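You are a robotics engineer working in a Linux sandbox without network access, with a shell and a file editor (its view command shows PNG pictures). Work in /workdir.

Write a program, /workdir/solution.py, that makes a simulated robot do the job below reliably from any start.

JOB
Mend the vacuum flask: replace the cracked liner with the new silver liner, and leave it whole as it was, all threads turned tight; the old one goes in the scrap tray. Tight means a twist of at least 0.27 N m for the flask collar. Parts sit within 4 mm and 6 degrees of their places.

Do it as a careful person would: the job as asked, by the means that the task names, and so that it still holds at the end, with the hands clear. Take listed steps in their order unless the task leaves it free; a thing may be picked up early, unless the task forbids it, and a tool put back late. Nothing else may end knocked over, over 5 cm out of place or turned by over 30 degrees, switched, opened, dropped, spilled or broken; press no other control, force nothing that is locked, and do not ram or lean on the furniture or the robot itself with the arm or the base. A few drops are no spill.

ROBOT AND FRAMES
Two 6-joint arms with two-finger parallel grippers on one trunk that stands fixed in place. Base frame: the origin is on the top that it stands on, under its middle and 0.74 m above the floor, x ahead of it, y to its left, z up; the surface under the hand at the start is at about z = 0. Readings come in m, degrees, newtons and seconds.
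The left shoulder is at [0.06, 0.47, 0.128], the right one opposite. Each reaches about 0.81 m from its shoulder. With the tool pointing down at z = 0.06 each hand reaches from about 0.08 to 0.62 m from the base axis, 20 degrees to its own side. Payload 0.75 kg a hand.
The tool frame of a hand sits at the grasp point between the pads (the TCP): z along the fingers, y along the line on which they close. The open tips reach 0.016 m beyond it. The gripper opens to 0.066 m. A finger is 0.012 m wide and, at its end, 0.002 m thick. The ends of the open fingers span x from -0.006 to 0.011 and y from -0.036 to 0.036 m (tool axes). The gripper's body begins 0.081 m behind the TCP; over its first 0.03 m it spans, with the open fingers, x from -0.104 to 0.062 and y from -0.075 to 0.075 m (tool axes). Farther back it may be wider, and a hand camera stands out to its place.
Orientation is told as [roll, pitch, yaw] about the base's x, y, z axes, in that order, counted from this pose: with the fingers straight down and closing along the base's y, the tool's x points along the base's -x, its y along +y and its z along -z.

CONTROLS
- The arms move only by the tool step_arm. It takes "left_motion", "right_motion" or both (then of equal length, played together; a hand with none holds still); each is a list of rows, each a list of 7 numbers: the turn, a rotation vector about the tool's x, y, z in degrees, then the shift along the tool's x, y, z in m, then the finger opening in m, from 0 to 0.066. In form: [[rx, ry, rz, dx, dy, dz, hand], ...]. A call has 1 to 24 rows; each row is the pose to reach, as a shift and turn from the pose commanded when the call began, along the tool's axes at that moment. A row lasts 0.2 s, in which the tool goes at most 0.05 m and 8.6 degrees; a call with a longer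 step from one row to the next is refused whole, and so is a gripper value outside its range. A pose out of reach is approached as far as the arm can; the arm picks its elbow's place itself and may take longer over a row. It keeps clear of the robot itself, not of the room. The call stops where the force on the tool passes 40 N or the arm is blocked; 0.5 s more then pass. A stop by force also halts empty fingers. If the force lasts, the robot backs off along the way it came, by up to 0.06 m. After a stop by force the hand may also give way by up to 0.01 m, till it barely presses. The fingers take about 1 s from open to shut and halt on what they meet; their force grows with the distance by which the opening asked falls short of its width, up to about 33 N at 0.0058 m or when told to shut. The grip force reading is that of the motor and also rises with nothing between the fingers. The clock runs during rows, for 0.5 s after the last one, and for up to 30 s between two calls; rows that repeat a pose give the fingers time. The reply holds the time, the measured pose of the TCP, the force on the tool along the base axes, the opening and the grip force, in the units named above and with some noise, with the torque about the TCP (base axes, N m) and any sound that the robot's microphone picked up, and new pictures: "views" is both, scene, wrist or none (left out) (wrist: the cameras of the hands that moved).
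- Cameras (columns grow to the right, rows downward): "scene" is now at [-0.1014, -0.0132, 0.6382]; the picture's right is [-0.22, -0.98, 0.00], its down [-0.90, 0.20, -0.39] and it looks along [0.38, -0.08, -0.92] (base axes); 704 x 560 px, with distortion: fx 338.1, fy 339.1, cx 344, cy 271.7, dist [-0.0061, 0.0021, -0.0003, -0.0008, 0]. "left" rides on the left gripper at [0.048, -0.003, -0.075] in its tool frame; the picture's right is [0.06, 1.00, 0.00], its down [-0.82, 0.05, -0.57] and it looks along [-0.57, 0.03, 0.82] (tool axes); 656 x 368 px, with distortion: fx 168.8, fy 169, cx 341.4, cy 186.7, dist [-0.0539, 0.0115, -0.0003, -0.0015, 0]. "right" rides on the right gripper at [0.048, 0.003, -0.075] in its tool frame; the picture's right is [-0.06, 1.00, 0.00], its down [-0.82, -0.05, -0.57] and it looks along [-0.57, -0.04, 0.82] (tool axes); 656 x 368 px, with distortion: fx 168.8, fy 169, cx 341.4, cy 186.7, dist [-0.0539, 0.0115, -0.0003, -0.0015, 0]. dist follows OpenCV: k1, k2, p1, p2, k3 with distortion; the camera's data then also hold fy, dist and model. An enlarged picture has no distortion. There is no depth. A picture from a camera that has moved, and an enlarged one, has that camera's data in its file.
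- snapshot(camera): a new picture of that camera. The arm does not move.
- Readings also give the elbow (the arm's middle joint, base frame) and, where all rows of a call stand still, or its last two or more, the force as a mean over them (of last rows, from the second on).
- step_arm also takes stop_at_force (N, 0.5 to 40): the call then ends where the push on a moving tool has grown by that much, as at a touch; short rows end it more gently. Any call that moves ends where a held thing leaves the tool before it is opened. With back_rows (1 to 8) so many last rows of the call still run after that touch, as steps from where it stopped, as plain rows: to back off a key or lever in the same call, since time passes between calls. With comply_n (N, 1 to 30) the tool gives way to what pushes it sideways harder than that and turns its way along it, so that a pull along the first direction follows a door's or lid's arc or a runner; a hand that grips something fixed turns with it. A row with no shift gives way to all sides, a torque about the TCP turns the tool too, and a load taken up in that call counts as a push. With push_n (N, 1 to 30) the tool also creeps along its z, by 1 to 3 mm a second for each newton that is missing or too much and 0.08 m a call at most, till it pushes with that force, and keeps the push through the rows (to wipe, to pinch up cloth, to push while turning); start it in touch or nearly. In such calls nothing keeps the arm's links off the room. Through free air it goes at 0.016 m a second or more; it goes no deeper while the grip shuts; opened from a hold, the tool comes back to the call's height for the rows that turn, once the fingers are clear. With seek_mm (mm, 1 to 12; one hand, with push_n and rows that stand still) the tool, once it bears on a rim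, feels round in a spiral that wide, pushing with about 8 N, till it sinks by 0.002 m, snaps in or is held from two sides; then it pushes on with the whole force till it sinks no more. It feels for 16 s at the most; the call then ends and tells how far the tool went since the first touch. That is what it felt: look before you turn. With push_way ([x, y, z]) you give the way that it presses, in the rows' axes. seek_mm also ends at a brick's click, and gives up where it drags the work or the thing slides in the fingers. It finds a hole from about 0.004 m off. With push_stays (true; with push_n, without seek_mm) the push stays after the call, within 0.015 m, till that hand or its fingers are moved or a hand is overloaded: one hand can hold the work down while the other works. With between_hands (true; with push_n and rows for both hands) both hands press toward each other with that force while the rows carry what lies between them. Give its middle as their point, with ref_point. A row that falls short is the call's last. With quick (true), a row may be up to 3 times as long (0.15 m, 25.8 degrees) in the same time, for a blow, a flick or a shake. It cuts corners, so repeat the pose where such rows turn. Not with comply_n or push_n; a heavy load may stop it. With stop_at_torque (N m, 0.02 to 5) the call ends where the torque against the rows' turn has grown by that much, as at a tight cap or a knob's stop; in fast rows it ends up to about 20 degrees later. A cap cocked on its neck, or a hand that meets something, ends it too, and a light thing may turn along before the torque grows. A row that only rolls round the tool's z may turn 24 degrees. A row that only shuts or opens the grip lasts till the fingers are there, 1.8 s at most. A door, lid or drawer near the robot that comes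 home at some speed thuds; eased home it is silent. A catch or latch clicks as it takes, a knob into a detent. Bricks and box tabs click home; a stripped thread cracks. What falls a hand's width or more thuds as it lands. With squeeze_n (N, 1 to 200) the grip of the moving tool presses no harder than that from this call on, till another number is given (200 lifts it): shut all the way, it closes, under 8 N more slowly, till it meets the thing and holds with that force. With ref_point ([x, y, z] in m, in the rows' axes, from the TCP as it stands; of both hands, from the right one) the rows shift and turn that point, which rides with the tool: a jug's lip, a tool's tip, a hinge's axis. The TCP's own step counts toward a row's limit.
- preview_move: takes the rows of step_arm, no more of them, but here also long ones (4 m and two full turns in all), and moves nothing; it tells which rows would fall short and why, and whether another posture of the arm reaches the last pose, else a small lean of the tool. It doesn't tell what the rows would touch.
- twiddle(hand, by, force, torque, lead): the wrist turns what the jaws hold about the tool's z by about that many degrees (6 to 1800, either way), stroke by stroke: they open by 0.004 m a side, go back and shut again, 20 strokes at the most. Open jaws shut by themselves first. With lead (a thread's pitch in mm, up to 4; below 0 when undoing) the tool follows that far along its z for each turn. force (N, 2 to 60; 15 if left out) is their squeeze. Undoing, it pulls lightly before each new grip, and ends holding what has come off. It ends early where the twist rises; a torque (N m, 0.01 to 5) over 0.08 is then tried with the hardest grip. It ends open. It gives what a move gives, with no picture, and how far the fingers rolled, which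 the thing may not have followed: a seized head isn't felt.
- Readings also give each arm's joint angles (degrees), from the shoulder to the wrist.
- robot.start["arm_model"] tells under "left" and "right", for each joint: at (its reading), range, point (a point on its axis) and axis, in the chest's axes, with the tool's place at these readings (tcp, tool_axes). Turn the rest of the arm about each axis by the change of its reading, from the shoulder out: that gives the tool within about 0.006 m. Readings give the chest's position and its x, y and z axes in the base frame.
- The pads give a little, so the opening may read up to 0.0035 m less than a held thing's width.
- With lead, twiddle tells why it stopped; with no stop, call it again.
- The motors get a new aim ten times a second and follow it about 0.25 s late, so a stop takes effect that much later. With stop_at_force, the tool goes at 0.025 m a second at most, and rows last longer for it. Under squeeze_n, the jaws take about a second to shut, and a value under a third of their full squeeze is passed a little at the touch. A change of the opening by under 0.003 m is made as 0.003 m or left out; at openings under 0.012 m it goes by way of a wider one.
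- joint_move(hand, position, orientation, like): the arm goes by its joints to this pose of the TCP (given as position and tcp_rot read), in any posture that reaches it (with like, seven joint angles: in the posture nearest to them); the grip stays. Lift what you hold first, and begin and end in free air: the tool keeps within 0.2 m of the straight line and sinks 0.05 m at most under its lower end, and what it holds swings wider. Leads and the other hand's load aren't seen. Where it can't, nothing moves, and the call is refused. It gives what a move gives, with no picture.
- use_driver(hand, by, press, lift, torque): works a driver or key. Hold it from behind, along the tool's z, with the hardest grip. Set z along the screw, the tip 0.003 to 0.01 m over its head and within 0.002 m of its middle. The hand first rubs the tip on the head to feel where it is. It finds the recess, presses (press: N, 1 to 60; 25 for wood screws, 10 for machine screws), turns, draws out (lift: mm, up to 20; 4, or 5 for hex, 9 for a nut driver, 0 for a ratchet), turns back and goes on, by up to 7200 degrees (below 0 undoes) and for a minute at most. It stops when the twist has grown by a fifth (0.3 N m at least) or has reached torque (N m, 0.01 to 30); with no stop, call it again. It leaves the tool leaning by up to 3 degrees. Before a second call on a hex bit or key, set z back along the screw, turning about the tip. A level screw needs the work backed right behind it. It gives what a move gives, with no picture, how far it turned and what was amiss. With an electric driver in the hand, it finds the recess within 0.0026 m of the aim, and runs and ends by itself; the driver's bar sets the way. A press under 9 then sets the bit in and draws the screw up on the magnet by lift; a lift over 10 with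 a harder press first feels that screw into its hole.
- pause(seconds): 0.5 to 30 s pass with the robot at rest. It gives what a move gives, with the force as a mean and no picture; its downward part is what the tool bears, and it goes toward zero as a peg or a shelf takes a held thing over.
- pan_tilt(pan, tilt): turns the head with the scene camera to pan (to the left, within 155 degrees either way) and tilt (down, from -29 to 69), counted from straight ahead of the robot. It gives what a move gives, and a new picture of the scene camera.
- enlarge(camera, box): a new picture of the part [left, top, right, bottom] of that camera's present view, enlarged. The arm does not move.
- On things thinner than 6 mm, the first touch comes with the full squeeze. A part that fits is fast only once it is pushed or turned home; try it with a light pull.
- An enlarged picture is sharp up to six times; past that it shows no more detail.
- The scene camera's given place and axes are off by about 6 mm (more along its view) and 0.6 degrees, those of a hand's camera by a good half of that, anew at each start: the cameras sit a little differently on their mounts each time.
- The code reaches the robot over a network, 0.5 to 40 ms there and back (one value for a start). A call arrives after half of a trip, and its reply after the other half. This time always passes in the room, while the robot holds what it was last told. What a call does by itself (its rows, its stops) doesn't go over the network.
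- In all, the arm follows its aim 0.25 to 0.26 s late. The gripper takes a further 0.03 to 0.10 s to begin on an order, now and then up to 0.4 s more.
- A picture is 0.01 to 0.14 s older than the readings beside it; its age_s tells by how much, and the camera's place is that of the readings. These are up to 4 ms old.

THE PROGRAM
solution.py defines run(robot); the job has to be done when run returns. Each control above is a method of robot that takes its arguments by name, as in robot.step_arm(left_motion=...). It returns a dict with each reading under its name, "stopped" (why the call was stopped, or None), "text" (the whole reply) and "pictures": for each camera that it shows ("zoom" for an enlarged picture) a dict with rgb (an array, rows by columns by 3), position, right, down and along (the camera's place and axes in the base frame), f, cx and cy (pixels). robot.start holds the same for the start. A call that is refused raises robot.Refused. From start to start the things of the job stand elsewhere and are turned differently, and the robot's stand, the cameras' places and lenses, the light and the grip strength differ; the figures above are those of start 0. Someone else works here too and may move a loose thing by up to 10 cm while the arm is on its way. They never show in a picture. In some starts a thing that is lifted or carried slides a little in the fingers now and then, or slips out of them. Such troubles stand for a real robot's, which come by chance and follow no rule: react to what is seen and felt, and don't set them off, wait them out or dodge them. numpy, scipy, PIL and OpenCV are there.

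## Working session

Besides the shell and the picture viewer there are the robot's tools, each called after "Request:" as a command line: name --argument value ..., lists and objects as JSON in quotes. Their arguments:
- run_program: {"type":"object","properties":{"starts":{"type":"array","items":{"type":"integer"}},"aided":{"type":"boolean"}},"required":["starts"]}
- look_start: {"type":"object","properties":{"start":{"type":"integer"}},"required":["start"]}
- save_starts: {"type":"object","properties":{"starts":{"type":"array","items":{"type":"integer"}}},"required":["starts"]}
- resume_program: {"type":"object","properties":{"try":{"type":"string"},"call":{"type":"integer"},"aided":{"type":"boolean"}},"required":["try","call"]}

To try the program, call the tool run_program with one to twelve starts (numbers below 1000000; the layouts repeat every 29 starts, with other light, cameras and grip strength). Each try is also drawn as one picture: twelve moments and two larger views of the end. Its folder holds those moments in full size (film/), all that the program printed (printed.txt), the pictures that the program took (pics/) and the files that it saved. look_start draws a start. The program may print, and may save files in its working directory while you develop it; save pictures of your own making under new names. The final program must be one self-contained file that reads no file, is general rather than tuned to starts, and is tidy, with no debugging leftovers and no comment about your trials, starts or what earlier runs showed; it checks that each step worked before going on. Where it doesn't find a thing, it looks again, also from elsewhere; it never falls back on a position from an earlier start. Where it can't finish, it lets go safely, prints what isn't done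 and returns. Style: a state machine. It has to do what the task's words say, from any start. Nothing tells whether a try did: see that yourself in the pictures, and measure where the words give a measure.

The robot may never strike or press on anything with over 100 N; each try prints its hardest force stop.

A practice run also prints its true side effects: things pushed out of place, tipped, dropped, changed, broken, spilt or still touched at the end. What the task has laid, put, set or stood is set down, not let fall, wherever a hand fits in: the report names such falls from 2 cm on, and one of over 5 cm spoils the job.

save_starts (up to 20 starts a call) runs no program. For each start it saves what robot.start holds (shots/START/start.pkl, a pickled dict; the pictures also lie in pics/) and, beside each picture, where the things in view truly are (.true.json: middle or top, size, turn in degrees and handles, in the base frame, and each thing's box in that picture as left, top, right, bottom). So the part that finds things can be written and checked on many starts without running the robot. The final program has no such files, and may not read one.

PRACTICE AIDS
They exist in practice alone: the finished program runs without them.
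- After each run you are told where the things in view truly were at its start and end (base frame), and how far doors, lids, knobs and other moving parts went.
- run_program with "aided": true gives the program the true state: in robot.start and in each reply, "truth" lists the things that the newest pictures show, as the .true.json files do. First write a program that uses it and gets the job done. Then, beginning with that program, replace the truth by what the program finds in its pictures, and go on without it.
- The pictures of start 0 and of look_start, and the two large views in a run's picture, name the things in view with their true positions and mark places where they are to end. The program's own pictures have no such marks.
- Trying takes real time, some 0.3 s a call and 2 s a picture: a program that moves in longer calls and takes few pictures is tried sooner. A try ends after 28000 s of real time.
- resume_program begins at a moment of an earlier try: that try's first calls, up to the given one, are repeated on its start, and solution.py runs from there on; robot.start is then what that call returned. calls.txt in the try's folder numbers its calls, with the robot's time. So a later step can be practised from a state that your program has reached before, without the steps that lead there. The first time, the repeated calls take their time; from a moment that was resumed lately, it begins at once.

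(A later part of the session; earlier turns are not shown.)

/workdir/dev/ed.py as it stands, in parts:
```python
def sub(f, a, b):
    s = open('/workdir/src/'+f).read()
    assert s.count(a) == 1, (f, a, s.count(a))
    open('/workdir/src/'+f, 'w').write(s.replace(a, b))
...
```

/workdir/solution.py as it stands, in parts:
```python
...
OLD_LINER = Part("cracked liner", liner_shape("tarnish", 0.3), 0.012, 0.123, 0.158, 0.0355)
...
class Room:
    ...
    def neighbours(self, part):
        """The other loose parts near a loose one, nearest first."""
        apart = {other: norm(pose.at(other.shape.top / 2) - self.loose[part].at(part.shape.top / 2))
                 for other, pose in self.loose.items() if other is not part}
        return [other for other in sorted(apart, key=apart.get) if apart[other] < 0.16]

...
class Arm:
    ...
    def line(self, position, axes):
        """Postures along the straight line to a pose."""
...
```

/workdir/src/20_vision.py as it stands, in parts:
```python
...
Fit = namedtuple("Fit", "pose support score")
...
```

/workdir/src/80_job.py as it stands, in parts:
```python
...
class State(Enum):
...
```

Request:
run_program --starts '[120,123,127,128,129,130,131,132,133,134,135,145]' --aided true

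```text
start 120: the program ran to its end; ended at 1419 s after 916 calls; force stops 0; side effects: none; picture: runs/067_start120/film.png
truly, at the start (base frame, m): flask casing middle [0.229, -0.088, 0.068], turned -58.0 degrees; new silver liner middle [0.328, -0.229, 0.088], turned -3.0 degrees; flask collar middle [0.215, -0.067, 0.157], turned -58.0 degrees; flask cup middle [0.215, -0.067, 0.194], turned -58.0 degrees; scrap top [0.187, 0.226, 0.004], turned -58.0 degrees; leaflet middle [0.498, -0.021, 0.133], turned -85.0 degrees; scrap tray middle [0.187, 0.226, 0.02], turned -58.0 degrees; liner holder middle [0.202, -0.3, 0.02], turned -90.0 degrees
truly, at the end (base frame, m): flask casing middle [0.17, -0.121, 0.068], turned 57.0 degrees; new silver liner middle [0.158, -0.142, 0.1], turned 21.0 degrees; flask collar middle [0.156, -0.142, 0.157], turned -108.0 degrees; flask cup middle [0.156, -0.142, 0.194], turned 3.0 degrees; cracked liner middle [0.184, 0.213, 0.092], turned 76.0 degrees; scrap top [0.187, 0.226, 0.004], turned -58.0 degrees; liner holder middle [0.202, -0.3, 0.02], turned -90.0 degrees; scrap tray middle [0.187, 0.226, 0.02], turned -58.0 degrees
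the cork is not where it should be.
The flask is mended, and the cracked liner is in the scrap tray.

start 123: the program did not end by itself; ended at 43720 s after 26836 calls; force stops 0; side effects: none; picture: runs/067_start123/film.png
truly, at the start (base frame, m): flask casing middle [0.142, -0.03, 0.068], turned -110.0 degrees; new silver liner middle [0.059, -0.165, 0.088], turned -15.0 degrees; flask collar middle [0.151, -0.006, 0.157], turned -110.0 degrees; flask cup middle [0.151, -0.006, 0.194], turned -110.0 degrees; scrap top [0.173, 0.236, 0.004], turned -73.0 degrees; leaflet middle [0.435, 0.022, 0.133], turned -91.0 degrees; scrap tray middle [0.173, 0.236, 0.02], turned -73.0 degrees; liner holder middle [0.152, -0.3, 0.02], turned -90.0 degrees
truly, at the end (base frame, m): flask casing middle [0.218, -0.101, 0.068], turned 68.0 degrees; new silver liner middle [0.059, -0.165, 0.088], turned -15.0 degrees; rubber seal middle [0.208, -0.122, 0.16], turned 67.0 degrees; cork middle [0.399, -0.35, 0.018], turned 107.0 degrees; flask collar middle [0.359, -0.381, 0.033], turned -132.0 degrees; flask cup middle [0.306, -0.266, 0.024], turned -105.0 degrees; cracked liner middle [0.208, -0.123, 0.1], turned 68.0 degrees; scrap top [0.173, 0.236, 0.004], turned -73.0 degrees; liner holder middle [0.151, -0.301, 0.02], turned -90.0 degrees; leaflet middle [0.435, 0.022, 0.133], turned -91.0 degrees; scrap tray middle [0.173, 0.236, 0.02], turned -73.0 degrees
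the right arm was stopped in row 7 (right hand): the held thing left the tool.
neither arm can get at the cork.
the fingers met something on their way round the cup.

start 127: the program ran to its end; ended at 1692 s after 1044 calls; force stops 0; side effects: none; picture: runs/067_start127/film.png
truly, at the start (base frame, m): flask casing middle [0.156, -0.098, 0.068], turned -46.0 degrees; new silver liner middle [0.269, -0.33, 0.088], turned -88.0 degrees; flask collar middle [0.138, -0.08, 0.157], turned -46.0 degrees; flask cup middle [0.138, -0.08, 0.194], turned -46.0 degrees; scrap top [0.158, 0.133, 0.004], turned -96.0 degrees; liner holder middle [0.202, -0.25, 0.02], turned -90.0 degrees; leaflet middle [0.381, -0.004, 0.133], turned -88.0 degrees
truly, at the end (base frame, m): flask casing middle [0.078, -0.108, 0.068], turned 64.0 degrees; new silver liner middle [0.068, -0.129, 0.1], turned -19.0 degrees; rubber seal middle [0.188, -0.481, 0.006], turned 60.0 degrees; cork middle [0.304, -0.452, 0.017], turned -75.0 degrees; flask collar middle [0.455, -0.464, 0.034], turned -168.0 degrees; flask cup middle [0.397, -0.346, 0.024], turned -25.0 degrees; cracked liner middle [0.142, 0.164, 0.092], turned 59.0 degrees; scrap top [0.158, 0.133, 0.004], turned -96.0 degrees; liner holder middle [0.202, -0.25, 0.02], turned -90.0 degrees
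the seal is nowhere to be seen.
neither arm can get at the seal.
the right arm cannot get at the seal.
the seal is not in the flask; the collar is not in the flask; the cork is not in the flask; the cup is not in

start 128: the program ran to its end; ended at 1473 s after 845 calls; force stops 0; side effects: vf seal on the floor; picture: runs/067_start128/film.png
truly, at the start (base frame, m): flask casing middle [0.185, 0.059, 0.068], turned 7.0 degrees; new silver liner middle [-0.011, 0.17, 0.088], turned -74.0 degrees; flask collar middle [0.16, 0.056, 0.157], turned 7.0 degrees; flask cup middle [0.16, 0.056, 0.194], turned 7.0 degrees; scrap top [0.156, -0.151, 0.004], turned 83.0 degrees; scrap tray middle [0.156, -0.151, 0.02], turned 83.0 degrees; liner holder middle [0.098, 0.25, 0.02], turned 90.0 degrees
truly, at the end (base frame, m): flask casing middle [0.203, 0.094, 0.068], turned -73.0 degrees; new silver liner middle [0.196, 0.117, 0.1], turned -29.0 degrees; rubber seal middle [0.913, 0.612, -0.734], turned 6.0 degrees; flask cup middle [0.258, 0.262, 0.024], turned -78.0 degrees; cracked liner middle [0.142, -0.183, 0.092], turned -73.0 degrees; scrap top [0.156, -0.151, 0.004], turned 83.0 degrees; liner holder middle [0.098, 0.25, 0.02], turned 90.0 degrees; scrap tray middle [0.156, -0.151, 0.02], turned 83.0 degrees
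solution.py:379: RuntimeWarning: invalid value encountered in divide
  return along @ line.weights / line.weights.sum()
the seal is nowhere to be seen.
the seal is not in the flask; the collar is not in the flask; the cork is not in the flask; the cup is not in

start 129: the program ran to its end; ended at 1444 s after 883 calls; force stops 0; side effects: none; picture: runs/067_start129/film.png
truly, at the start (base frame, m): flask casing middle [0.138, -0.005, 0.068], turned -174.0 degrees; new silver liner middle [-0.152, 0.185, 0.088], turned 24.0 degrees; flask collar middle [0.163, -0.003, 0.157], turned -174.0 degrees; flask cup middle [0.163, -0.003, 0.194], turned -174.0 degrees; scrap top [0.04, -0.195, 0.004], turned 94.0 degrees; liner holder middle [0.048, 0.2, 0.02], turned 90.0 degrees; scrap tray middle [0.04, -0.195, 0.02], turned 94.0 degrees
truly, at the end (base frame, m): flask casing middle [0.206, 0.097, 0.068], turned -80.0 degrees; flask collar middle [0.202, 0.122, 0.157], turned 79.0 degrees; flask cup middle [0.202, 0.122, 0.194], turned -75.0 degrees; cracked liner middle [0.058, -0.2, 0.092], turned -54.0 degrees; scrap top [0.04, -0.195, 0.004], turned 94.0 degrees
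The flask is mended, and the cracked liner is in the scrap tray.

start 130: the program ran to its end; ended at 1414 s after 877 calls; force stops 0; side effects: none; picture: runs/067_start130/film.png
truly, at the start (base frame, m): flask casing middle [0.114, 0.03, 0.068], turned 81.0 degrees; new silver liner middle [-0.023, 0.141, 0.088], turned 81.0 degrees; flask collar middle [0.11, 0.005, 0.157], turned 81.0 degrees; flask cup middle [0.11, 0.005, 0.194], turned 81.0 degrees; scrap top [0.18, -0.225, 0.004], turned 95.0 degrees; scrap tray middle [0.18, -0.225, 0.02], turned 95.0 degrees
truly, at the end (base frame, m): flask casing middle [0.158, 0.12, 0.068], turned -74.0 degrees; flask collar middle [0.151, 0.144, 0.157], turned 75.0 degrees; flask cup middle [0.151, 0.144, 0.194], turned -74.0 degrees; cracked liner middle [0.17, -0.23, 0.092], turned -76.0 degrees; scrap tray middle [0.18, -0.225, 0.02], turned 95.0 degrees; liner holder middle [0.048, 0.3, 0.02], turned 90.0 degrees; red sign middle [0.206, -0.78, 0.09], turned 90.0 degrees
The flask is mended, and the cracked liner is in the scrap tray.

start 131: the program ran to its end; ended at 1505 s after 960 calls; force stops 0; side effects: none; picture: runs/067_start131/film.png
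truly, at the start (base frame, m): flask casing middle [0.149, -0.06, 0.068], turned -75.0 degrees; new silver liner middle [-0.016, -0.22, 0.088], turned 77.0 degrees; flask collar middle [0.142, -0.036, 0.157], turned -75.0 degrees; flask cup middle [0.142, -0.036, 0.194], turned -75.0 degrees; scrap top [0.151, 0.198, 0.004], turned -107.0 degrees; leaflet middle [0.393, -0.129, 0.133], turned -88.0 degrees; scrap tray middle [0.151, 0.198, 0.02], turned -107.0 degrees; liner holder middle [0.152, -0.3, 0.02], turned -90.0 degrees
truly, at the end (base frame, m): flask casing middle [0.144, -0.102, 0.068], turned 60.0 degrees; new silver liner middle [0.131, -0.125, 0.1], turned 46.0 degrees; rubber seal middle [0.381, -0.345, 0.008], turned 41.0 degrees; cork middle [0.419, -0.459, 0.018], turned 37.0 degrees; flask collar middle [0.32, -0.579, 0.034], turned -159.0 degrees; flask cup middle [-0.001, -0.206, 0.024], turned 74.0 degrees; cracked liner middle [0.165, 0.2, 0.092], turned 88.0 degrees; scrap top [0.151, 0.198, 0.004], turned -107.0 degrees; liner holder middle [0.152, -0.3, 0.02], turned -90.0 degrees; leaflet middle [0.393, -0.129, 0.133], turned -88.0 degrees; scrap tray middle [0.151, 0.198, 0.02], turned -107.0 degrees
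the left arm was stopped in row 4 (left hand): the held thing left the tool.
the right arm cannot get at the seal.
neither arm can get at the new liner.
the new liner is not in the flask; the seal is not in the flask; the collar is not in the flask; the cork is n

start 132: the program ran to its end; ended at 1661 s after 1032 calls; force stops 0; side effects: none; picture: runs/067_start132/film.png
truly, at the start (base frame, m): flask casing middle [0.091, -0.125, 0.068], turned -102.0 degrees; new silver liner middle [0.286, -0.438, 0.032], turned 34.0 degrees; flask collar middle [0.096, -0.1, 0.157], turned -102.0 degrees; flask cup middle [0.096, -0.1, 0.194], turned -102.0 degrees; scrap top [0.214, 0.206, 0.004], turned -76.0 degrees; liner holder middle [0.189, -0.281, 0.02], turned -64.0 degrees; leaflet middle [0.443, -0.023, 0.133], turned -86.0 degrees; scrap tray middle [0.214, 0.206, 0.02], turned -76.0 degrees
truly, at the end (base frame, m): flask casing middle [0.096, -0.107, 0.068], turned 60.0 degrees; flask collar middle [0.083, -0.129, 0.157], turned 54.0 degrees; flask cup middle [0.083, -0.129, 0.194], turned 111.0 degrees; cracked liner middle [0.209, 0.206, 0.092], turned 96.0 degrees; scrap top [0.214, 0.206, 0.004], turned -76.0 degrees; liner holder middle [0.189, -0.282, 0.02], turned -64.0 degrees; scrap tray middle [0.214, 0.206, 0.02], turned -76.0 degrees
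the right arm was stopped in row 5 (right hand): the held thing left the tool.
the right arm was stopped in row 19 (right hand): the held thing left the tool.
The flask is mended, and the cracked liner is in the scrap tray.

start 133: the program ran to its end; ended at 822 s after 534 calls; force stops 0; side effects: none; picture: runs/067_start133/film.png
truly, at the start (base frame, m): flask casing middle [0.14, -0.051, 0.068], turned -65.0 degrees; new silver liner middle [0.254, -0.174, 0.088], turned -88.0 degrees; flask collar middle [0.129, -0.028, 0.157], turned -65.0 degrees; flask cup middle [0.129, -0.028, 0.194], turned -65.0 degrees; scrap top [0.145, 0.212, 0.004], turned -94.0 degrees; leaflet middle [0.428, -0.068, 0.133], turned -93.0 degrees; scrap tray middle [0.145, 0.212, 0.02], turned -94.0 degrees; liner holder middle [0.152, -0.3, 0.02], turned -90.0 degrees
truly, at the end (base frame, m): flask casing middle [0.115, -0.118, 0.068], turned 69.0 degrees; new silver liner middle [0.379, -0.395, 0.088], turned -134.0 degrees; rubber seal middle [0.105, -0.141, 0.16], turned 69.0 degrees; cork middle [0.323, -0.537, 0.018], turned -160.0 degrees; flask collar middle [0.299, -0.219, 0.033], turned 172.0 degrees; flask cup middle [-0.038, -0.201, 0.024], turned 65.0 degrees; cracked liner middle [0.106, -0.141, 0.1], turned 69.0 degrees; scrap top [0.145, 0.212, 0.004], turned -94.0 degrees; liner holder middle [0.152, -0.3, 0.02], turned -90.0 degrees; scrap tray middle [0.145, 0.212, 0.02], turned -94.0 degrees
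neither arm can get at the collar.
the new liner is not in the flask; the collar is not in the flask; the cork is not in the flask; the cup is no

start 134: the program ran to its end; ended at 1234 s after 721 calls; force stops 0; side effects: none; picture: runs/067_start134/film.png
truly, at the start (base frame, m): flask casing middle [0.157, 0.035, 0.068], turned -100.0 degrees; new silver liner middle [0.175, -0.119, 0.088], turned 17.0 degrees; flask collar middle [0.161, 0.06, 0.157], turned -100.0 degrees; flask cup middle [0.161, 0.06, 0.194], turned -100.0 degrees; scrap top [0.217, 0.263, 0.004], turned -77.0 degrees; scrap tray middle [0.217, 0.263, 0.02], turned -77.0 degrees; liner holder middle [0.202, -0.25, 0.02], turned -90.0 degrees
truly, at the end (base frame, m): flask casing middle [0.081, -0.126, 0.068], turned 57.0 degrees; new silver liner middle [0.3, -0.338, 0.088], turned -28.0 degrees; rubber seal middle [0.255, -0.624, 0.025], turned -111.0 degrees; cork middle [0.299, -0.158, 0.018], turned 22.0 degrees; flask collar middle [0.482, -0.394, 0.034], turned -165.0 degrees; flask cup middle [0.344, -0.476, 0.024], turned -39.0 degrees; cracked liner middle [0.067, -0.147, 0.1], turned 58.0 degrees; scrap top [0.217, 0.263, 0.004], turned -77.0 degrees; scrap tray middle [0.217, 0.263, 0.02], turned -77.0 degrees; liner holder middle [0.202, -0.25, 0.02], turned -90.0 degrees
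the seal is nowhere to be seen.
the new liner is not in the flask; the seal is not in the flask; the collar is not in the flask; the cork is n

start 135: the program ran to its end; ended at 1430 s after 898 calls; force stops 0; side effects: none; picture: runs/067_start135/film.png
truly, at the start (base frame, m): flask casing middle [0.17, -0.032, 0.068], turned -84.0 degrees; new silver liner middle [0.038, -0.212, 0.088], turned -56.0 degrees; flask collar middle [0.168, -0.007, 0.157], turned -84.0 degrees; flask cup middle [0.168, -0.007, 0.194], turned -84.0 degrees; scrap top [0.044, 0.192, 0.004], turned -116.0 degrees; leaflet middle [0.41, -0.172, 0.133], turned -105.0 degrees; scrap tray middle [0.044, 0.192, 0.02], turned -116.0 degrees; liner holder middle [0.152, -0.3, 0.02], turned -90.0 degrees
truly, at the end (base frame, m): flask casing middle [0.167, -0.09, 0.068], turned 57.0 degrees; flask collar middle [0.153, -0.111, 0.157], turned -15.0 degrees; flask cup middle [0.153, -0.111, 0.194], turned 56.0 degrees; cracked liner middle [0.048, 0.186, 0.092], turned 47.0 degrees; liner holder middle [0.152, -0.3, 0.02], turned -90.0 degrees; leaflet middle [0.41, -0.172, 0.133], turned -105.0 degrees
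The flask is mended, and the cracked liner is in the scrap tray.

start 145: the program ran to its end; ended at 591 s after 369 calls; force stops 0; side effects: none; picture: runs/067_start145/film.png
truly, at the start (base frame, m): flask casing middle [0.126, -0.126, 0.068], turned -105.0 degrees; new silver liner middle [0.0, -0.33, 0.088], turned 3.0 degrees; flask collar middle [0.133, -0.102, 0.157], turned -105.0 degrees; flask cup middle [0.133, -0.102, 0.194], turned -105.0 degrees; scrap top [0.128, 0.231, 0.004], turned -60.0 degrees; leaflet middle [0.348, -0.162, 0.133], turned -99.0 degrees; liner holder middle [0.102, -0.3, 0.02], turned -90.0 degrees
truly, at the end (base frame, m): flask casing middle [0.172, -0.095, 0.068], turned 61.0 degrees; new silver liner middle [0.0, -0.33, 0.088], turned 3.0 degrees; cork middle [0.225, -0.223, 0.017], turned 81.0 degrees; flask collar middle [0.16, -0.117, 0.157], turned 61.0 degrees; flask cup middle [0.0, -0.159, 0.024], turned 79.0 degrees; cracked liner middle [0.16, -0.116, 0.1], turned 61.0 degrees; scrap top [0.128, 0.231, 0.004], turned -60.0 degrees; leaflet middle [0.348, -0.162, 0.133], turned -99.0 degrees; liner holder middle [0.102, -0.3, 0.02], turned -90.0 degrees; scrap tray middle [0.128, 0.231, 0.02], turned -60.0 degrees
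neither arm can get at the cork.
the new liner is not in the flask; the cork is not in the flask; the cup is not in the flask; the cracked line
```

```bash
cd /workdir; head -c 3000000 runs/067_start123/log.txt | grep -E "==|TROUBLE|SIMUL" | cut -c1-110 | sed -n '8,60p'; echo ...; tail -c 60000 runs/067_start123/log.txt | grep -E "==|TROUBLE|lower|check_hold" | cut -c1-130 | tail -14
```

```text
[46 t=90] !! TROUBLE the right arm was stopped in row 7 (right hand): the held thing left the tool; the comman
[46 t=90] == RECOVER inside=['cracked liner', 'seal', 'collar', 'cork', 'cup']
[58 t=106] == SURVEY inside=['cracked liner', 'seal', 'collar', 'cork', 'cup']
[63 t=113] == BRING_FLASK inside=['cracked liner', 'seal', 'collar', 'cork', 'cup'] station=[ 200. -120.    0.
[80 t=145] !! SIMULATED SLIP flask [168.5 -34.5 230.2]
[82 t=148] !! TROUBLE SIM the held thing left the tool
[82 t=148] == RECOVER inside=['cracked liner', 'seal', 'collar', 'cork', 'cup']
[92 t=161] == SURVEY inside=['cracked liner', 'seal', 'collar', 'cork', 'cup']
[98 t=170] == BRING_FLASK inside=['cracked liner', 'seal', 'collar', 'cork', 'cup'] station=[ 200. -120.    0.
[127 t=217] == SURVEY inside=['cracked liner', 'seal', 'collar', 'cork', 'cup']
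[131 t=222] == STEADY inside=['cracked liner', 'seal', 'collar', 'cork', 'cup']
[139 t=239] == TAKE_OFF inside=['cracked liner', 'seal', 'collar', 'cork', 'cup']
[177 t=294] == SURVEY inside=['cracked liner', 'seal', 'collar', 'cork']
[180 t=299] == TAKE_OFF inside=['cracked liner', 'seal', 'collar', 'cork']
[211 t=347] == SURVEY inside=['cracked liner', 'seal', 'collar']
[214 t=352] == TAKE_OFF inside=['cracked liner', 'seal', 'collar']
[296 t=496] !! SIMULATED SLIP collar [ 220.6 -150.7  299.6]
[298 t=498] !! TROUBLE SIM the held thing left the tool
[298 t=498] == RECOVER inside=['cracked liner', 'seal']
[303 t=505] == SURVEY inside=['cracked liner', 'seal', 'collar']
[319 t=509] == MAKE_HANDY inside=['cracked liner', 'seal']
[354 t=590] == SURVEY inside=['cracked liner', 'seal']
[358 t=595] == MAKE_HANDY inside=['cracked liner', 'seal']
[387 t=643] == SURVEY inside=['cracked liner', 'seal']
[391 t=648] == MAKE_HANDY inside=['cracked liner', 'seal']
[391 t=648] !! TROUBLE neither arm can get at the cork
[391 t=648] == RECOVER inside=['cracked liner', 'seal']
[401 t=666] == SURVEY inside=['cracked liner', 'seal']
[409 t=671] == MAKE_HANDY inside=['cracked liner', 'seal']
[409 t=671] !! TROUBLE neither arm can get at the cork
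[409 t=671] == RECOVER inside=['cracked liner', 'seal']
[419 t=691] == SURVEY inside=['cracked liner', 'seal']
[427 t=695] == MAKE_HANDY inside=['cracked liner', 'seal']
[427 t=695] !! TROUBLE neither arm can get at the cork
[427 t=695] == RECOVER inside=['cracked liner', 'seal']
[437 t=714] == SURVEY inside=['cracked liner', 'seal']
[445 t=718] == MAKE_HANDY inside=['cracked liner', 'seal']
[486 t=785] == SURVEY inside=['cracked liner', 'seal']
[490 t=790] == MAKE_HANDY inside=['cracked liner', 'seal']
[524 t=844] == SURVEY inside=['cracked liner', 'seal']
[528 t=848] == MAKE_HANDY inside=['cracked liner', 'seal']
[559 t=900] == SURVEY inside=['cracked liner', 'seal']
[563 t=904] == MAKE_HANDY inside=['cracked liner', 'seal']
[594 t=955] == SURVEY inside=['cracked liner', 'seal']
[598 t=960] == MAKE_HANDY inside=['cracked liner', 'seal']
[628 t=1009] == SURVEY inside=['cracked liner', 'seal']
[632 t=1015] == MAKE_HANDY inside=['cracked liner', 'seal']
[666 t=1068] == SURVEY inside=['cracked liner', 'seal']
[670 t=1073] == MAKE_HANDY inside=['cracked liner', 'seal']
[701 t=1123] == SURVEY inside=['cracked liner', 'seal']
[705 t=1128] == MAKE_HANDY inside=['cracked liner', 'seal']
[739 t=1182] == SURVEY inside=['cracked liner', 'seal']
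[743 t=1187] == MAKE_HANDY inside=['cracked liner', 'seal']
...
[26749 t=43572]  > check_hold cup touch@[ 3.3 -0.   7.2] tilt [-0.5  0. ]
[26753 t=43578]  > lower short -0.3 target [ 300. -260.    0.]
[26760 t=43587] == SURVEY inside=['cracked liner', 'seal']
[26764 t=43594] == MAKE_HANDY inside=['cracked liner', 'seal']
[26777 t=43617]  > check_hold cup touch@[1.4 0.3 6.8] tilt [0.3 0.2]
[26780 t=43624]  > check_hold cup touch@[0.4 0.7 6.8] tilt [-0.9  0.9]
[26783 t=43629]  > lower short 0.4 target [ 340. -500.    0.]
[26792 t=43642] == SURVEY inside=['cracked liner', 'seal']
[26796 t=43648] == MAKE_HANDY inside=['cracked liner', 'seal']
[26811 t=43676]  > check_hold cup touch@[2.2 0.2 7.6] tilt [-0.4  0.1]
[26815 t=43684]  > check_hold cup touch@[2.4 0.1 7.3] tilt [-0.5  0. ]
[26818 t=43689]  > lower short 0.0 target [ 300. -260.    0.]
[26825 t=43698] == SURVEY inside=['cracked liner', 'seal']
[26829 t=43705] == MAKE_HANDY inside=['cracked liner', 'seal']
```

```bash
cd /workdir && for n in 127 131 133 134 145; do echo "== $n"; grep -E "SIMULATED|TROUBLE" runs/067_start$n/log.txt | cut -c1-120 | head -6; done; grep -n "def run" -A14 src/80_job.py | head -20; grep -n "def is_unhandy" -A14 src/80_job.py;  grep -n "def make_handy" -A20 src/80_job.py
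```

```text
== 127
[466 t=767] !! SIMULATED SLIP seal [ 316.3 -454.7  271.2]
[468 t=770] !! TROUBLE SIM the held thing left the tool
[521 t=858] !! TROUBLE the seal is nowhere to be seen
[558 t=911] !! TROUBLE neither arm can get at the seal
[580 t=932] !! TROUBLE neither arm can get at the seal
[602 t=958] !! TROUBLE neither arm can get at the seal
== 131
[310 t=533] !! TROUBLE the left arm was stopped in row 4 (left hand): the held thing left the tool; the commanded pose i
[520 t=864] !! SIMULATED SLIP seal [ 359.9 -451.7  271.2]
[522 t=866] !! TROUBLE SIM the held thing left the tool
[782 t=1264] !! TROUBLE the right arm cannot get at the seal
[807 t=1287] !! TROUBLE neither arm can get at the new liner
[827 t=1332] !! TROUBLE neither arm can get at the new liner
== 133
[48 t=96] !! SIMULATED SLIP flask [117.8 -65.5 233.6]
[50 t=99] !! TROUBLE SIM the held thing left the tool
[285 t=458] !! SIMULATED SLIP collar [ 265.8 -265.2  299.6]
[287 t=460] !! TROUBLE SIM the held thing left the tool
[396 t=649] !! TROUBLE neither arm can get at the collar
[414 t=670] !! TROUBLE neither arm can get at the collar
== 134
[307 t=518] !! SIMULATED SLIP seal [ 101.6 -175.6  270.5]
[309 t=522] !! TROUBLE SIM the held thing left the tool
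[354 t=610] !! TROUBLE the seal is nowhere to be seen
[404 t=693] !! TROUBLE the seal is nowhere to be seen
[456 t=785] !! TROUBLE the seal is nowhere to be seen
[508 t=873] !! TROUBLE the seal is nowhere to be seen
== 145
[132 t=232] !! SIMULATED SLIP cork [   3.5 -180.6  300.3]
[134 t=235] !! TROUBLE SIM the held thing left the tool
[238 t=413] !! TROUBLE neither arm can get at the cork
[255 t=432] !! TROUBLE neither arm can get at the cork
[272 t=455] !! TROUBLE neither arm can get at the cork
[289 t=478] !! TROUBLE neither arm can get at the cork
46:    def run(self, state):
47-        while state is not State.DONE:
48-            try:
49-                state = getattr(self, state.name.lower())()
50-            except Trouble as trouble:
51-                print(f"Could not {state.value}: {trouble}.")
52-                case = state, len(self.room.inside), OLD_LINER in self.room.inside
53-                self.troubles[case] += 1
54-                self.stuck = state if self.troubles[case] > 1 else None
55-                hopeless = self.troubles[case] >= self.MOST_REPEATS or sum(self.troubles.values()) >= self.MOST_TROUBLES
56-                state = State.GIVE_UP if hopeless else State.RECOVER
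57-
58-    def next_step(self):
59-        """The state that follows from what is known to be where."""
60-        room = self.room
--
715:def run(robot):
716-    Job(robot).run(State.START)
96:    def is_unhandy(self, part):
97-        """Whether a loose part lies on its side, stands in the way or is hard for the worker to get at."""
98-        room, station, pose = self.room, self.station, self.room.loose[part]
99-        if pose.tilt > 10 or not self.spare_moves:
100-            return pose.tilt > 10
101-        if part is NEW_LINER and not self.steadying:
102-            if in_the_way(pose.foot, room.flask.foot, station.foot, station.handle) > 0.3:
103-                return True
104-        return self.worker.grasp_costs(part, pose, YAWS, 0.0, 0.06, [part, "other arm"]).min() > 1.2
105-
106-    def unhandy_part(self):
107-        return next((part for part in self.room.loose if part is not OLD_LINER and self.is_unhandy(part)), None)
108-
109-    # ---- states
110-
162:    def make_handy(self):
163-        room, unhandy = self.room, self.unhandy_part()
164-        self.spare_moves = max(self.spare_moves - 1, 0)
165-        self.let_handle_go()
166-        # If it is hemmed in, a neighbour has to go first.
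167-        for part in [unhandy] + [other for other in room.neighbours(unhandy) if other is not OLD_LINER]:
168-            pose, (spots, unfit) = room.loose[part], self.free_spots(self.worker, part)
169-            plan = plan_carry(self.hands, part, pose, spots, unfit, [part, "other arm"])
170-            if plan is None and pose.tilt > 10 and self.spare_moves:
171-                # What is upside down or lies awkwardly takes two moves.
172-                plan = plan_laying(self.worker, part, pose, spots, unfit)
173-            if plan:
174-                self.fetch(plan.hand, part, plan.yaw, plan.lean)
175-                room.loose[part] = plan.hand.set_down(plan.target)
176-                return State.SURVEY
177-        self.doubted.add(unhandy)
178-        raise Trouble(f"neither arm can get at the {unhandy.name}")
179-
180-    def bring_flask(self):
181-        """Carry the whole flask by its cup."""
182-        room, foot = self.room, self.station.foot
```

```bash
cd /workdir && grep -n "def run" -A40 src/80_job.py | head -120 && grep -n "def make_handy" -A45 src/80_job.py && grep -n "weights.sum()" src/20_vision.py && cat dev/build.sh && cat dev/ed.py
```

```text
46:    def run(self, state):
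47-        while state is not State.DONE:
48-            try:
49-                state = getattr(self, state.name.lower())()
50-            except Trouble as trouble:
51-                print(f"Could not {state.value}: {trouble}.")
52-                case = state, len(self.room.inside), OLD_LINER in self.room.inside
53-                self.troubles[case] += 1
54-                self.stuck = state if self.troubles[case] > 1 else None
55-                hopeless = self.troubles[case] >= self.MOST_REPEATS or sum(self.troubles.values()) >= self.MOST_TROUBLES
56-                state = State.GIVE_UP if hopeless else State.RECOVER
57-
58-    def next_step(self):
59-        """The state that follows from what is known to be where."""
60-        room = self.room
61-        if len(self.calibrated) < 2:
62-            return State.CALIBRATE
63-        if self.station is None:
64-            return State.PLAN
65-        if self.unsure:
66-            return State.INSPECT
67-        if room.inside == [OLD_LINER] or (OLD_LINER in room.loose and not (self.scrapped and room.in_tray(OLD_LINER))):
68-            return State.SCRAP
69-        if room.lodged():
70-            return State.TAKE_OFF if self.steadying else State.STEADY
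71-        if self.unhandy_part():
72-            return State.MAKE_HANDY
73-        if CUP in room.inside and not self.steadying:
74-            if NEW_LINER in room.inside and self.fastened:
75-                return State.CHECK
76-            if OLD_LINER in room.inside and self.spare_moves and self.is_off_station():
77-                return State.BRING_FLASK
78-        if not self.steadying:
79-            return State.STEADY
80-        if not self.fastened:
81-            return State.FASTEN
82-        return State.TAKE_OFF if OLD_LINER in room.inside else State.CHECK if CUP in room.inside else State.PUT_ON
83-
84-    def note_put_in(self, part):
85-        self.room.inside.append(part)
86-        self.fastened = OLD_LINER in self.room.inside or part not in (SEAL, COLLAR, CUP)
--
715:def run(robot):
716-    Job(robot).run(State.START)
162:    def make_handy(self):
163-        room, unhandy = self.room, self.unhandy_part()
164-        self.spare_moves = max(self.spare_moves - 1, 0)
165-        self.let_handle_go()
166-        # If it is hemmed in, a neighbour has to go first.
167-        for part in [unhandy] + [other for other in room.neighbours(unhandy) if other is not OLD_LINER]:
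168-            pose, (spots, unfit) = room.loose[part], self.free_spots(self.worker, part)
169-            plan = plan_carry(self.hands, part, pose, spots, unfit, [part, "other arm"])
170-            if plan is None and pose.tilt > 10 and self.spare_moves:
171-                # What is upside down or lies awkwardly takes two moves.
172-                plan = plan_laying(self.worker, part, pose, spots, unfit)
173-            if plan:
174-                self.fetch(plan.hand, part, plan.yaw, plan.lean)
175-                room.loose[part] = plan.hand.set_down(plan.target)
176-                return State.SURVEY
177-        self.doubted.add(unhandy)
178-        raise Trouble(f"neither arm can get at the {unhandy.name}")
179-
180-    def bring_flask(self):
181-        """Carry the whole flask by its cup."""
182-        room, foot = self.room, self.station.foot
183-        self.spare_moves -= 1
184-        for angle in wrap(self.station.handle - room.handle) * np.array([1.0, 0.5]):
185-            if plan := plan_carry(self.hands, FLASK, Pose(room.flask.foot, UP), foot[None], np.zeros(1),
186-                                  ["flask", "other arm"], angle):
187-                break
188-        else:
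189-            raise Trouble("neither arm can carry it there")
190-        hand = plan.hand
191-        hand.close_on(FLASK, hand.reach_for(FLASK, room.flask, plan.yaw, plan.lean, partial(self.locate, FLASK)))
192-        room.flask = None
193-        self.doubted.add(FLASK)
194-        hand.slide(hand.position + UP * 0.025, within=0.003, pace=0.25)
195-        pose = hand.check_hold()
196-        grip = [pose.foot + heading(room.handle) * reach + UP * height for reach, height in HANDLE_BALLS]
197-        hand.load = np.concatenate([hand.load, np.c_[(grip - hand.position) @ hand.axes, [0.016] * len(grip)]])
198-        room.flask, room.handle = hand.set_down(plan.target, [angle], 0.008), wrap(room.handle + angle)
199-        return State.SURVEY
200-
201-    def steady(self):
202-        room, hand = self.room, self.steadier
203-        costs = handle_costs(hand, room.flask.foot, room.handle, HANDLE_GRIPS, ["flask"])
204-        if not np.isfinite(costs.min()):
205-            raise Trouble("the handle is out of reach")
206-        grip = HANDLE_GRIPS[np.argmin(costs)]
207-        position, axes = hand_on_handle(room.flask.foot, room.handle, *grip)
259:    return along @ line.weights / line.weights.sum()
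381:    return Fit(pose, float(np.sum(line.weights * (strength > 0.25) * (near > 0.2)) / line.weights.sum()), float(score))
386:    whole = outline_in(view, shape, pose, whole=True).weights.sum()
387:    return outline_in(view, shape, pose, blockers).weights.sum() / max(whole, 1e-6)
#!/bin/bash
# build.sh final | build.sh dev [extra files...]
cd /workdir
if [ "$1" = final ]; then cat src/*.py > solution.py; else shift; cat src/*.py dev/wrap.py "$@" > solution.py; fi
python3 -m py_compile solution.py && (python3 -m pyflakes solution.py 2>/dev/null | head -20); wc -l solution.py
def sub(f, a, b):
    s = open('/workdir/src/'+f).read()
    assert s.count(a) == 1, (f, a, s.count(a))
    open('/workdir/src/'+f, 'w').write(s.replace(a, b))
def between(f, a, b, new):
    s = open('/workdir/src/'+f).read()
    assert s.count(a) == 1 and s.count(b) == 1, (a, b)
    open('/workdir/src/'+f, 'w').write(s[:s.index(a)] + new + s[s.index(b):])
J, H, A, P, R, S, V = '80_job.py', '65_hand.py', '60_arm.py', '70_plan.py', '45_room.py', '50_survey.py', '20_vision.py'
```

```bash
cd /workdir && sed -n 1,57p src/80_job.py && grep -n "def give_up" -A32 src/80_job.py && grep -n "spare_moves" src/*.py && grep -n "def unhandy_part" -A25 src/80_job.py
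```

```text
# --------------------------------------------------------------------------------------
# The job
# --------------------------------------------------------------------------------------

class State(Enum):
    START = "take the arms over"
    SURVEY = "find everything on the bench"
    CALIBRATE = "learn the arms' errors"
    PLAN = "choose where to work"
    INSPECT = "see what is topmost in the flask"
    MAKE_HANDY = "stand a loose part where it is handy"
    BRING_FLASK = "bring the flask to the work place"
    STEADY = "take the flask's handle"
    TAKE_OFF = "take the topmost part off"
    SCRAP = "put the cracked liner in the scrap tray"
    PUT_ON = "put the next part in"
    FASTEN = "make the topmost part fast"
    CHECK = "check the result"
    RECOVER = "free the hands"
    GIVE_UP = "stop safely"
    DONE = "done"


class Job:
    """The state machine.  Each state's method does one checked step and gives the next state."""
    MOST_TROUBLES, MOST_REPEATS = 24, 8
    HANDLE_GAPS = (0.007, 0.017)
    SPIN_END = 160.0
    # Wrist torque readings; the joint's own friction makes up about 0.1 N m of them.
    SEATED_TORQUE, TIGHT_ENOUGH, TIGHT_AIM = 0.27, 0.46, 0.6

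    def __init__(self, robot):
        self.rig, self.room = Rig(robot), Room()
        self.hands = left, right = [Hand(self.rig, side, self.room) for side in ("left", "right")]
        left.other, right.other = right, left
        self.worker = self.steadier = self.station = self.scene = self.collar_level = None
        self.calibrated, self.spare_moves = [], 8
        self.steadying, self.fastened, self.scrapped = False, True, False
        # Things that have to be found anew, those that may have been moved, and doubt of what is in the flask.
        self.doubted, self.suspect, self.unsure = {FLASK}, set(), False
        # How often each step has gone wrong, and the state of the last one if that was not its first time.
        self.troubles, self.stuck = Counter(), None

    def run(self, state):
        while state is not State.DONE:
            try:
                state = getattr(self, state.name.lower())()
            except Trouble as trouble:
                print(f"Could not {state.value}: {trouble}.")
                case = state, len(self.room.inside), OLD_LINER in self.room.inside
                self.troubles[case] += 1
                self.stuck = state if self.troubles[case] > 1 else None
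                hopeless = self.troubles[case] >= self.MOST_REPEATS or sum(self.troubles.values()) >= self.MOST_TROUBLES
                state = State.GIVE_UP if hopeless else State.RECOVER

324:    def give_up(self):
325-        room, self.steadying = self.room, False
326-        for action in (self.empty, Hand.rest):
327-            for hand in self.hands:
328-                with suppress(Trouble):
329-                    action(hand)
330-        undone = [f"the {part.name} is not in the flask" for part in (NEW_LINER, *TOP_PARTS) if part not in room.inside]
331-        if not (OLD_LINER in room.loose and room.in_tray(OLD_LINER)):
332-            undone.append("the cracked liner is not in the scrap tray")
333-        if not self.fastened:
334-            undone.append(f"the {room.inside[-1].name} is not fast")
335-        print(f"Not done: {'; '.join(undone) or 'the result could not be checked'}.")
336-        return State.DONE
337-
338-    # ---- finding things on the bench
339-
340-    def look_round(self, pan, tilt):
341-        view = self.rig.look(pan, tilt)
342-        view.hide(solid_corners(MAST))
343-        return Survey(view, partial(self.rig.zoom, "scene", view), self.room, self.hands)
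344-
345-    def outlooks(self):
346-        """Surveys from ever new places: those of the head, then those of the hands."""
347-        self.scene = self.look_round(0, 69)
348-        yield self.scene
349-        self.let_handle_go()
350-        for pan in (35, -35):
351-            yield self.look_round(pan, 62)
352-        for hand in self.hands if self.room.bench else ():
353-            for position, axes in plan_overviews(hand):
354-                hand.approach(position, axes, within=0.015)
355-                yield Survey(hand.look(None), hand.look, self.room, self.hands)
356-            hand.rest()
src/80_job.py:39:        self.calibrated, self.spare_moves = [], 8
src/80_job.py:76:            if OLD_LINER in room.inside and self.spare_moves and self.is_off_station():
src/80_job.py:99:        if pose.tilt > 10 or not self.spare_moves:
src/80_job.py:164:        self.spare_moves = max(self.spare_moves - 1, 0)
src/80_job.py:170:            if plan is None and pose.tilt > 10 and self.spare_moves:
src/80_job.py:183:        self.spare_moves -= 1
106:    def unhandy_part(self):
107-        return next((part for part in self.room.loose if part is not OLD_LINER and self.is_unhandy(part)), None)
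108-
109-    # ---- states
110-
111-    def start(self):
112-        for hand in self.hands:
113-            hand.take_over()
114-        return State.SURVEY
115-
116-    def survey(self):
117-        room = self.room
118-        for hand in self.free_hands():
119-            hand.rest()
120-        self.search([*room.astray(), *self.doubted])
121-        if self.worker is None:
122-            self.steadier, self.worker = self.hands if room.tray.middle[1] > 0 else self.hands[::-1]
123-        return self.next_step()
124-
125-    def calibrate(self):
126-        room = self.room
127-        hand = self.steadier if self.calibrated else self.worker
128-        if not hand.find_own_camera():
129-            hand.withdraw(0.04)
130-            raise Trouble(f"the {hand.side} fingertips do not show clearly")
131-        place, sightings = room.flask.foot, []
```

```bash
cd /workdir && python3 - <<'E'
exec(open('/workdir/dev/ed.py').read())
sub(J, "    MOST_TROUBLES, MOST_REPEATS = 24, 8\n", "    MOST_STEPS, MOST_TROUBLES, MOST_REPEATS = 160, 24, 8\n")
sub(J, """        while state is not State.DONE:
            try:
""", """        steps = 0
        while state is not State.DONE:
            steps += 1
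            if steps > self.MOST_STEPS:
                state = State.GIVE_UP
            try:
""")
sub(J, """        for part in [unhandy] + [other for other in room.neighbours(unhandy) if other is not OLD_LINER]:
""", """        neighbours = [other for other in room.neighbours(unhandy) if other is not OLD_LINER and self.spare_moves]
        for part in [unhandy, *neighbours]:
""")
sub(V, "    return along @ line.weights / line.weights.sum()\n", "    return along @ line.weights / max(line.weights.sum(), 1e-6)\n")
sub(V, "    return Fit(pose, float(np.sum(line.weights * (strength > 0.25) * (near > 0.2)) / line.weights.sum()), float(score))\n",
 "    share = np.sum(line.weights * (strength > 0.25) * (near > 0.2)) / max(line.weights.sum(), 1e-6)\n    return Fit(pose, float(share), float(score))\n")
E
sed -n 245,260p src/20_vision.py; sed -n 368,384p src/20_vision.py; sed -n 94,108p src/80_job.py; dev/build.sh final; awk 'length>120' solution.py | head; grep -n "open(\|truth\|pickle\|imwrite\|\.save(" solution.py | head
```

```text
    for colour in set(colours):
        rows = colours == colour
        strength[rows] *= view.likeness(inner[rows], colour)
    return strength


def agreement(view, line, pixels, sigma):
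    """How well an outline, moved to these pixels (one set or many), lies on edges of its own colour."""
    nx, ny = line.normals.T
    along = np.sum(sample(view.edge_map(sigma), pixels) * np.stack([nx * nx - ny * ny, 2 * nx * ny], -1), -1)
    along = np.clip(along, -0.3, 1.0) * view.shows(pixels)
    for colour in set(line.colours) - {None}:
        rows = line.colours == colour
        along[..., rows] *= sample(view.colour_map(colour), pixels[..., rows, :] - line.normals[rows] * (sigma + 2))
    return along @ line.weights / max(line.weights.sum(), 1e-6)

            return Fit(guess, 0.0, 0.0)
        pivot = line.points.mean(0)
        scale = view.f[0] / view.depth(pivot)
        span = max(window * scale, 1.5)
        offsets, strength = find_edges(view, line, span, max(1.0, 0.00022 * scale))
        slopes = outline_slopes(view, line, pivot, frame)
        prior, change = np.diag(1 / leeway ** 2), np.zeros(5)
        for limit in (1.5, 1.0, 0.7, 0.5):
            near = np.maximum(1 - ((offsets - slopes @ change) / max(limit * span, 1.5)) ** 2, 0) ** 2
            weights = line.weights * strength * near / max(0.0006 * scale, 1.0) ** 2
            change = np.linalg.solve(slopes.T @ (slopes * weights[:, None]) + prior,
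                                     slopes.T @ (weights * offsets) - prior @ straying(pose, guess, pivot, frame))
        pose = moved(pose, pivot, frame, change)
    share = np.sum(line.weights * (strength > 0.25) * (near > 0.2)) / max(line.weights.sum(), 1e-6)
    return Fit(pose, float(share), float(score))


        self.fastened = True

    def is_off_station(self):
        return (norm((self.room.flask.foot - self.station.foot)[:2]) > 0.025
                or abs(wrap(self.room.handle - self.station.handle)) > 15)

    def is_unhandy(self, part):
        """Whether a loose part lies on its side, stands in the way or is hard for the worker to get at."""
        room, station, pose = self.room, self.station, self.room.loose[part]
        if pose.tilt > 10 or not self.spare_moves:
            return pose.tilt > 10
        if part is NEW_LINER and not self.steadying:
            if in_the_way(pose.foot, room.flask.foot, station.foot, station.handle) > 0.3:
                return True
        return self.worker.grasp_costs(part, pose, YAWS, 0.0, 0.06, [part, "other arm"]).min() > 1.2
2491 solution.py
```

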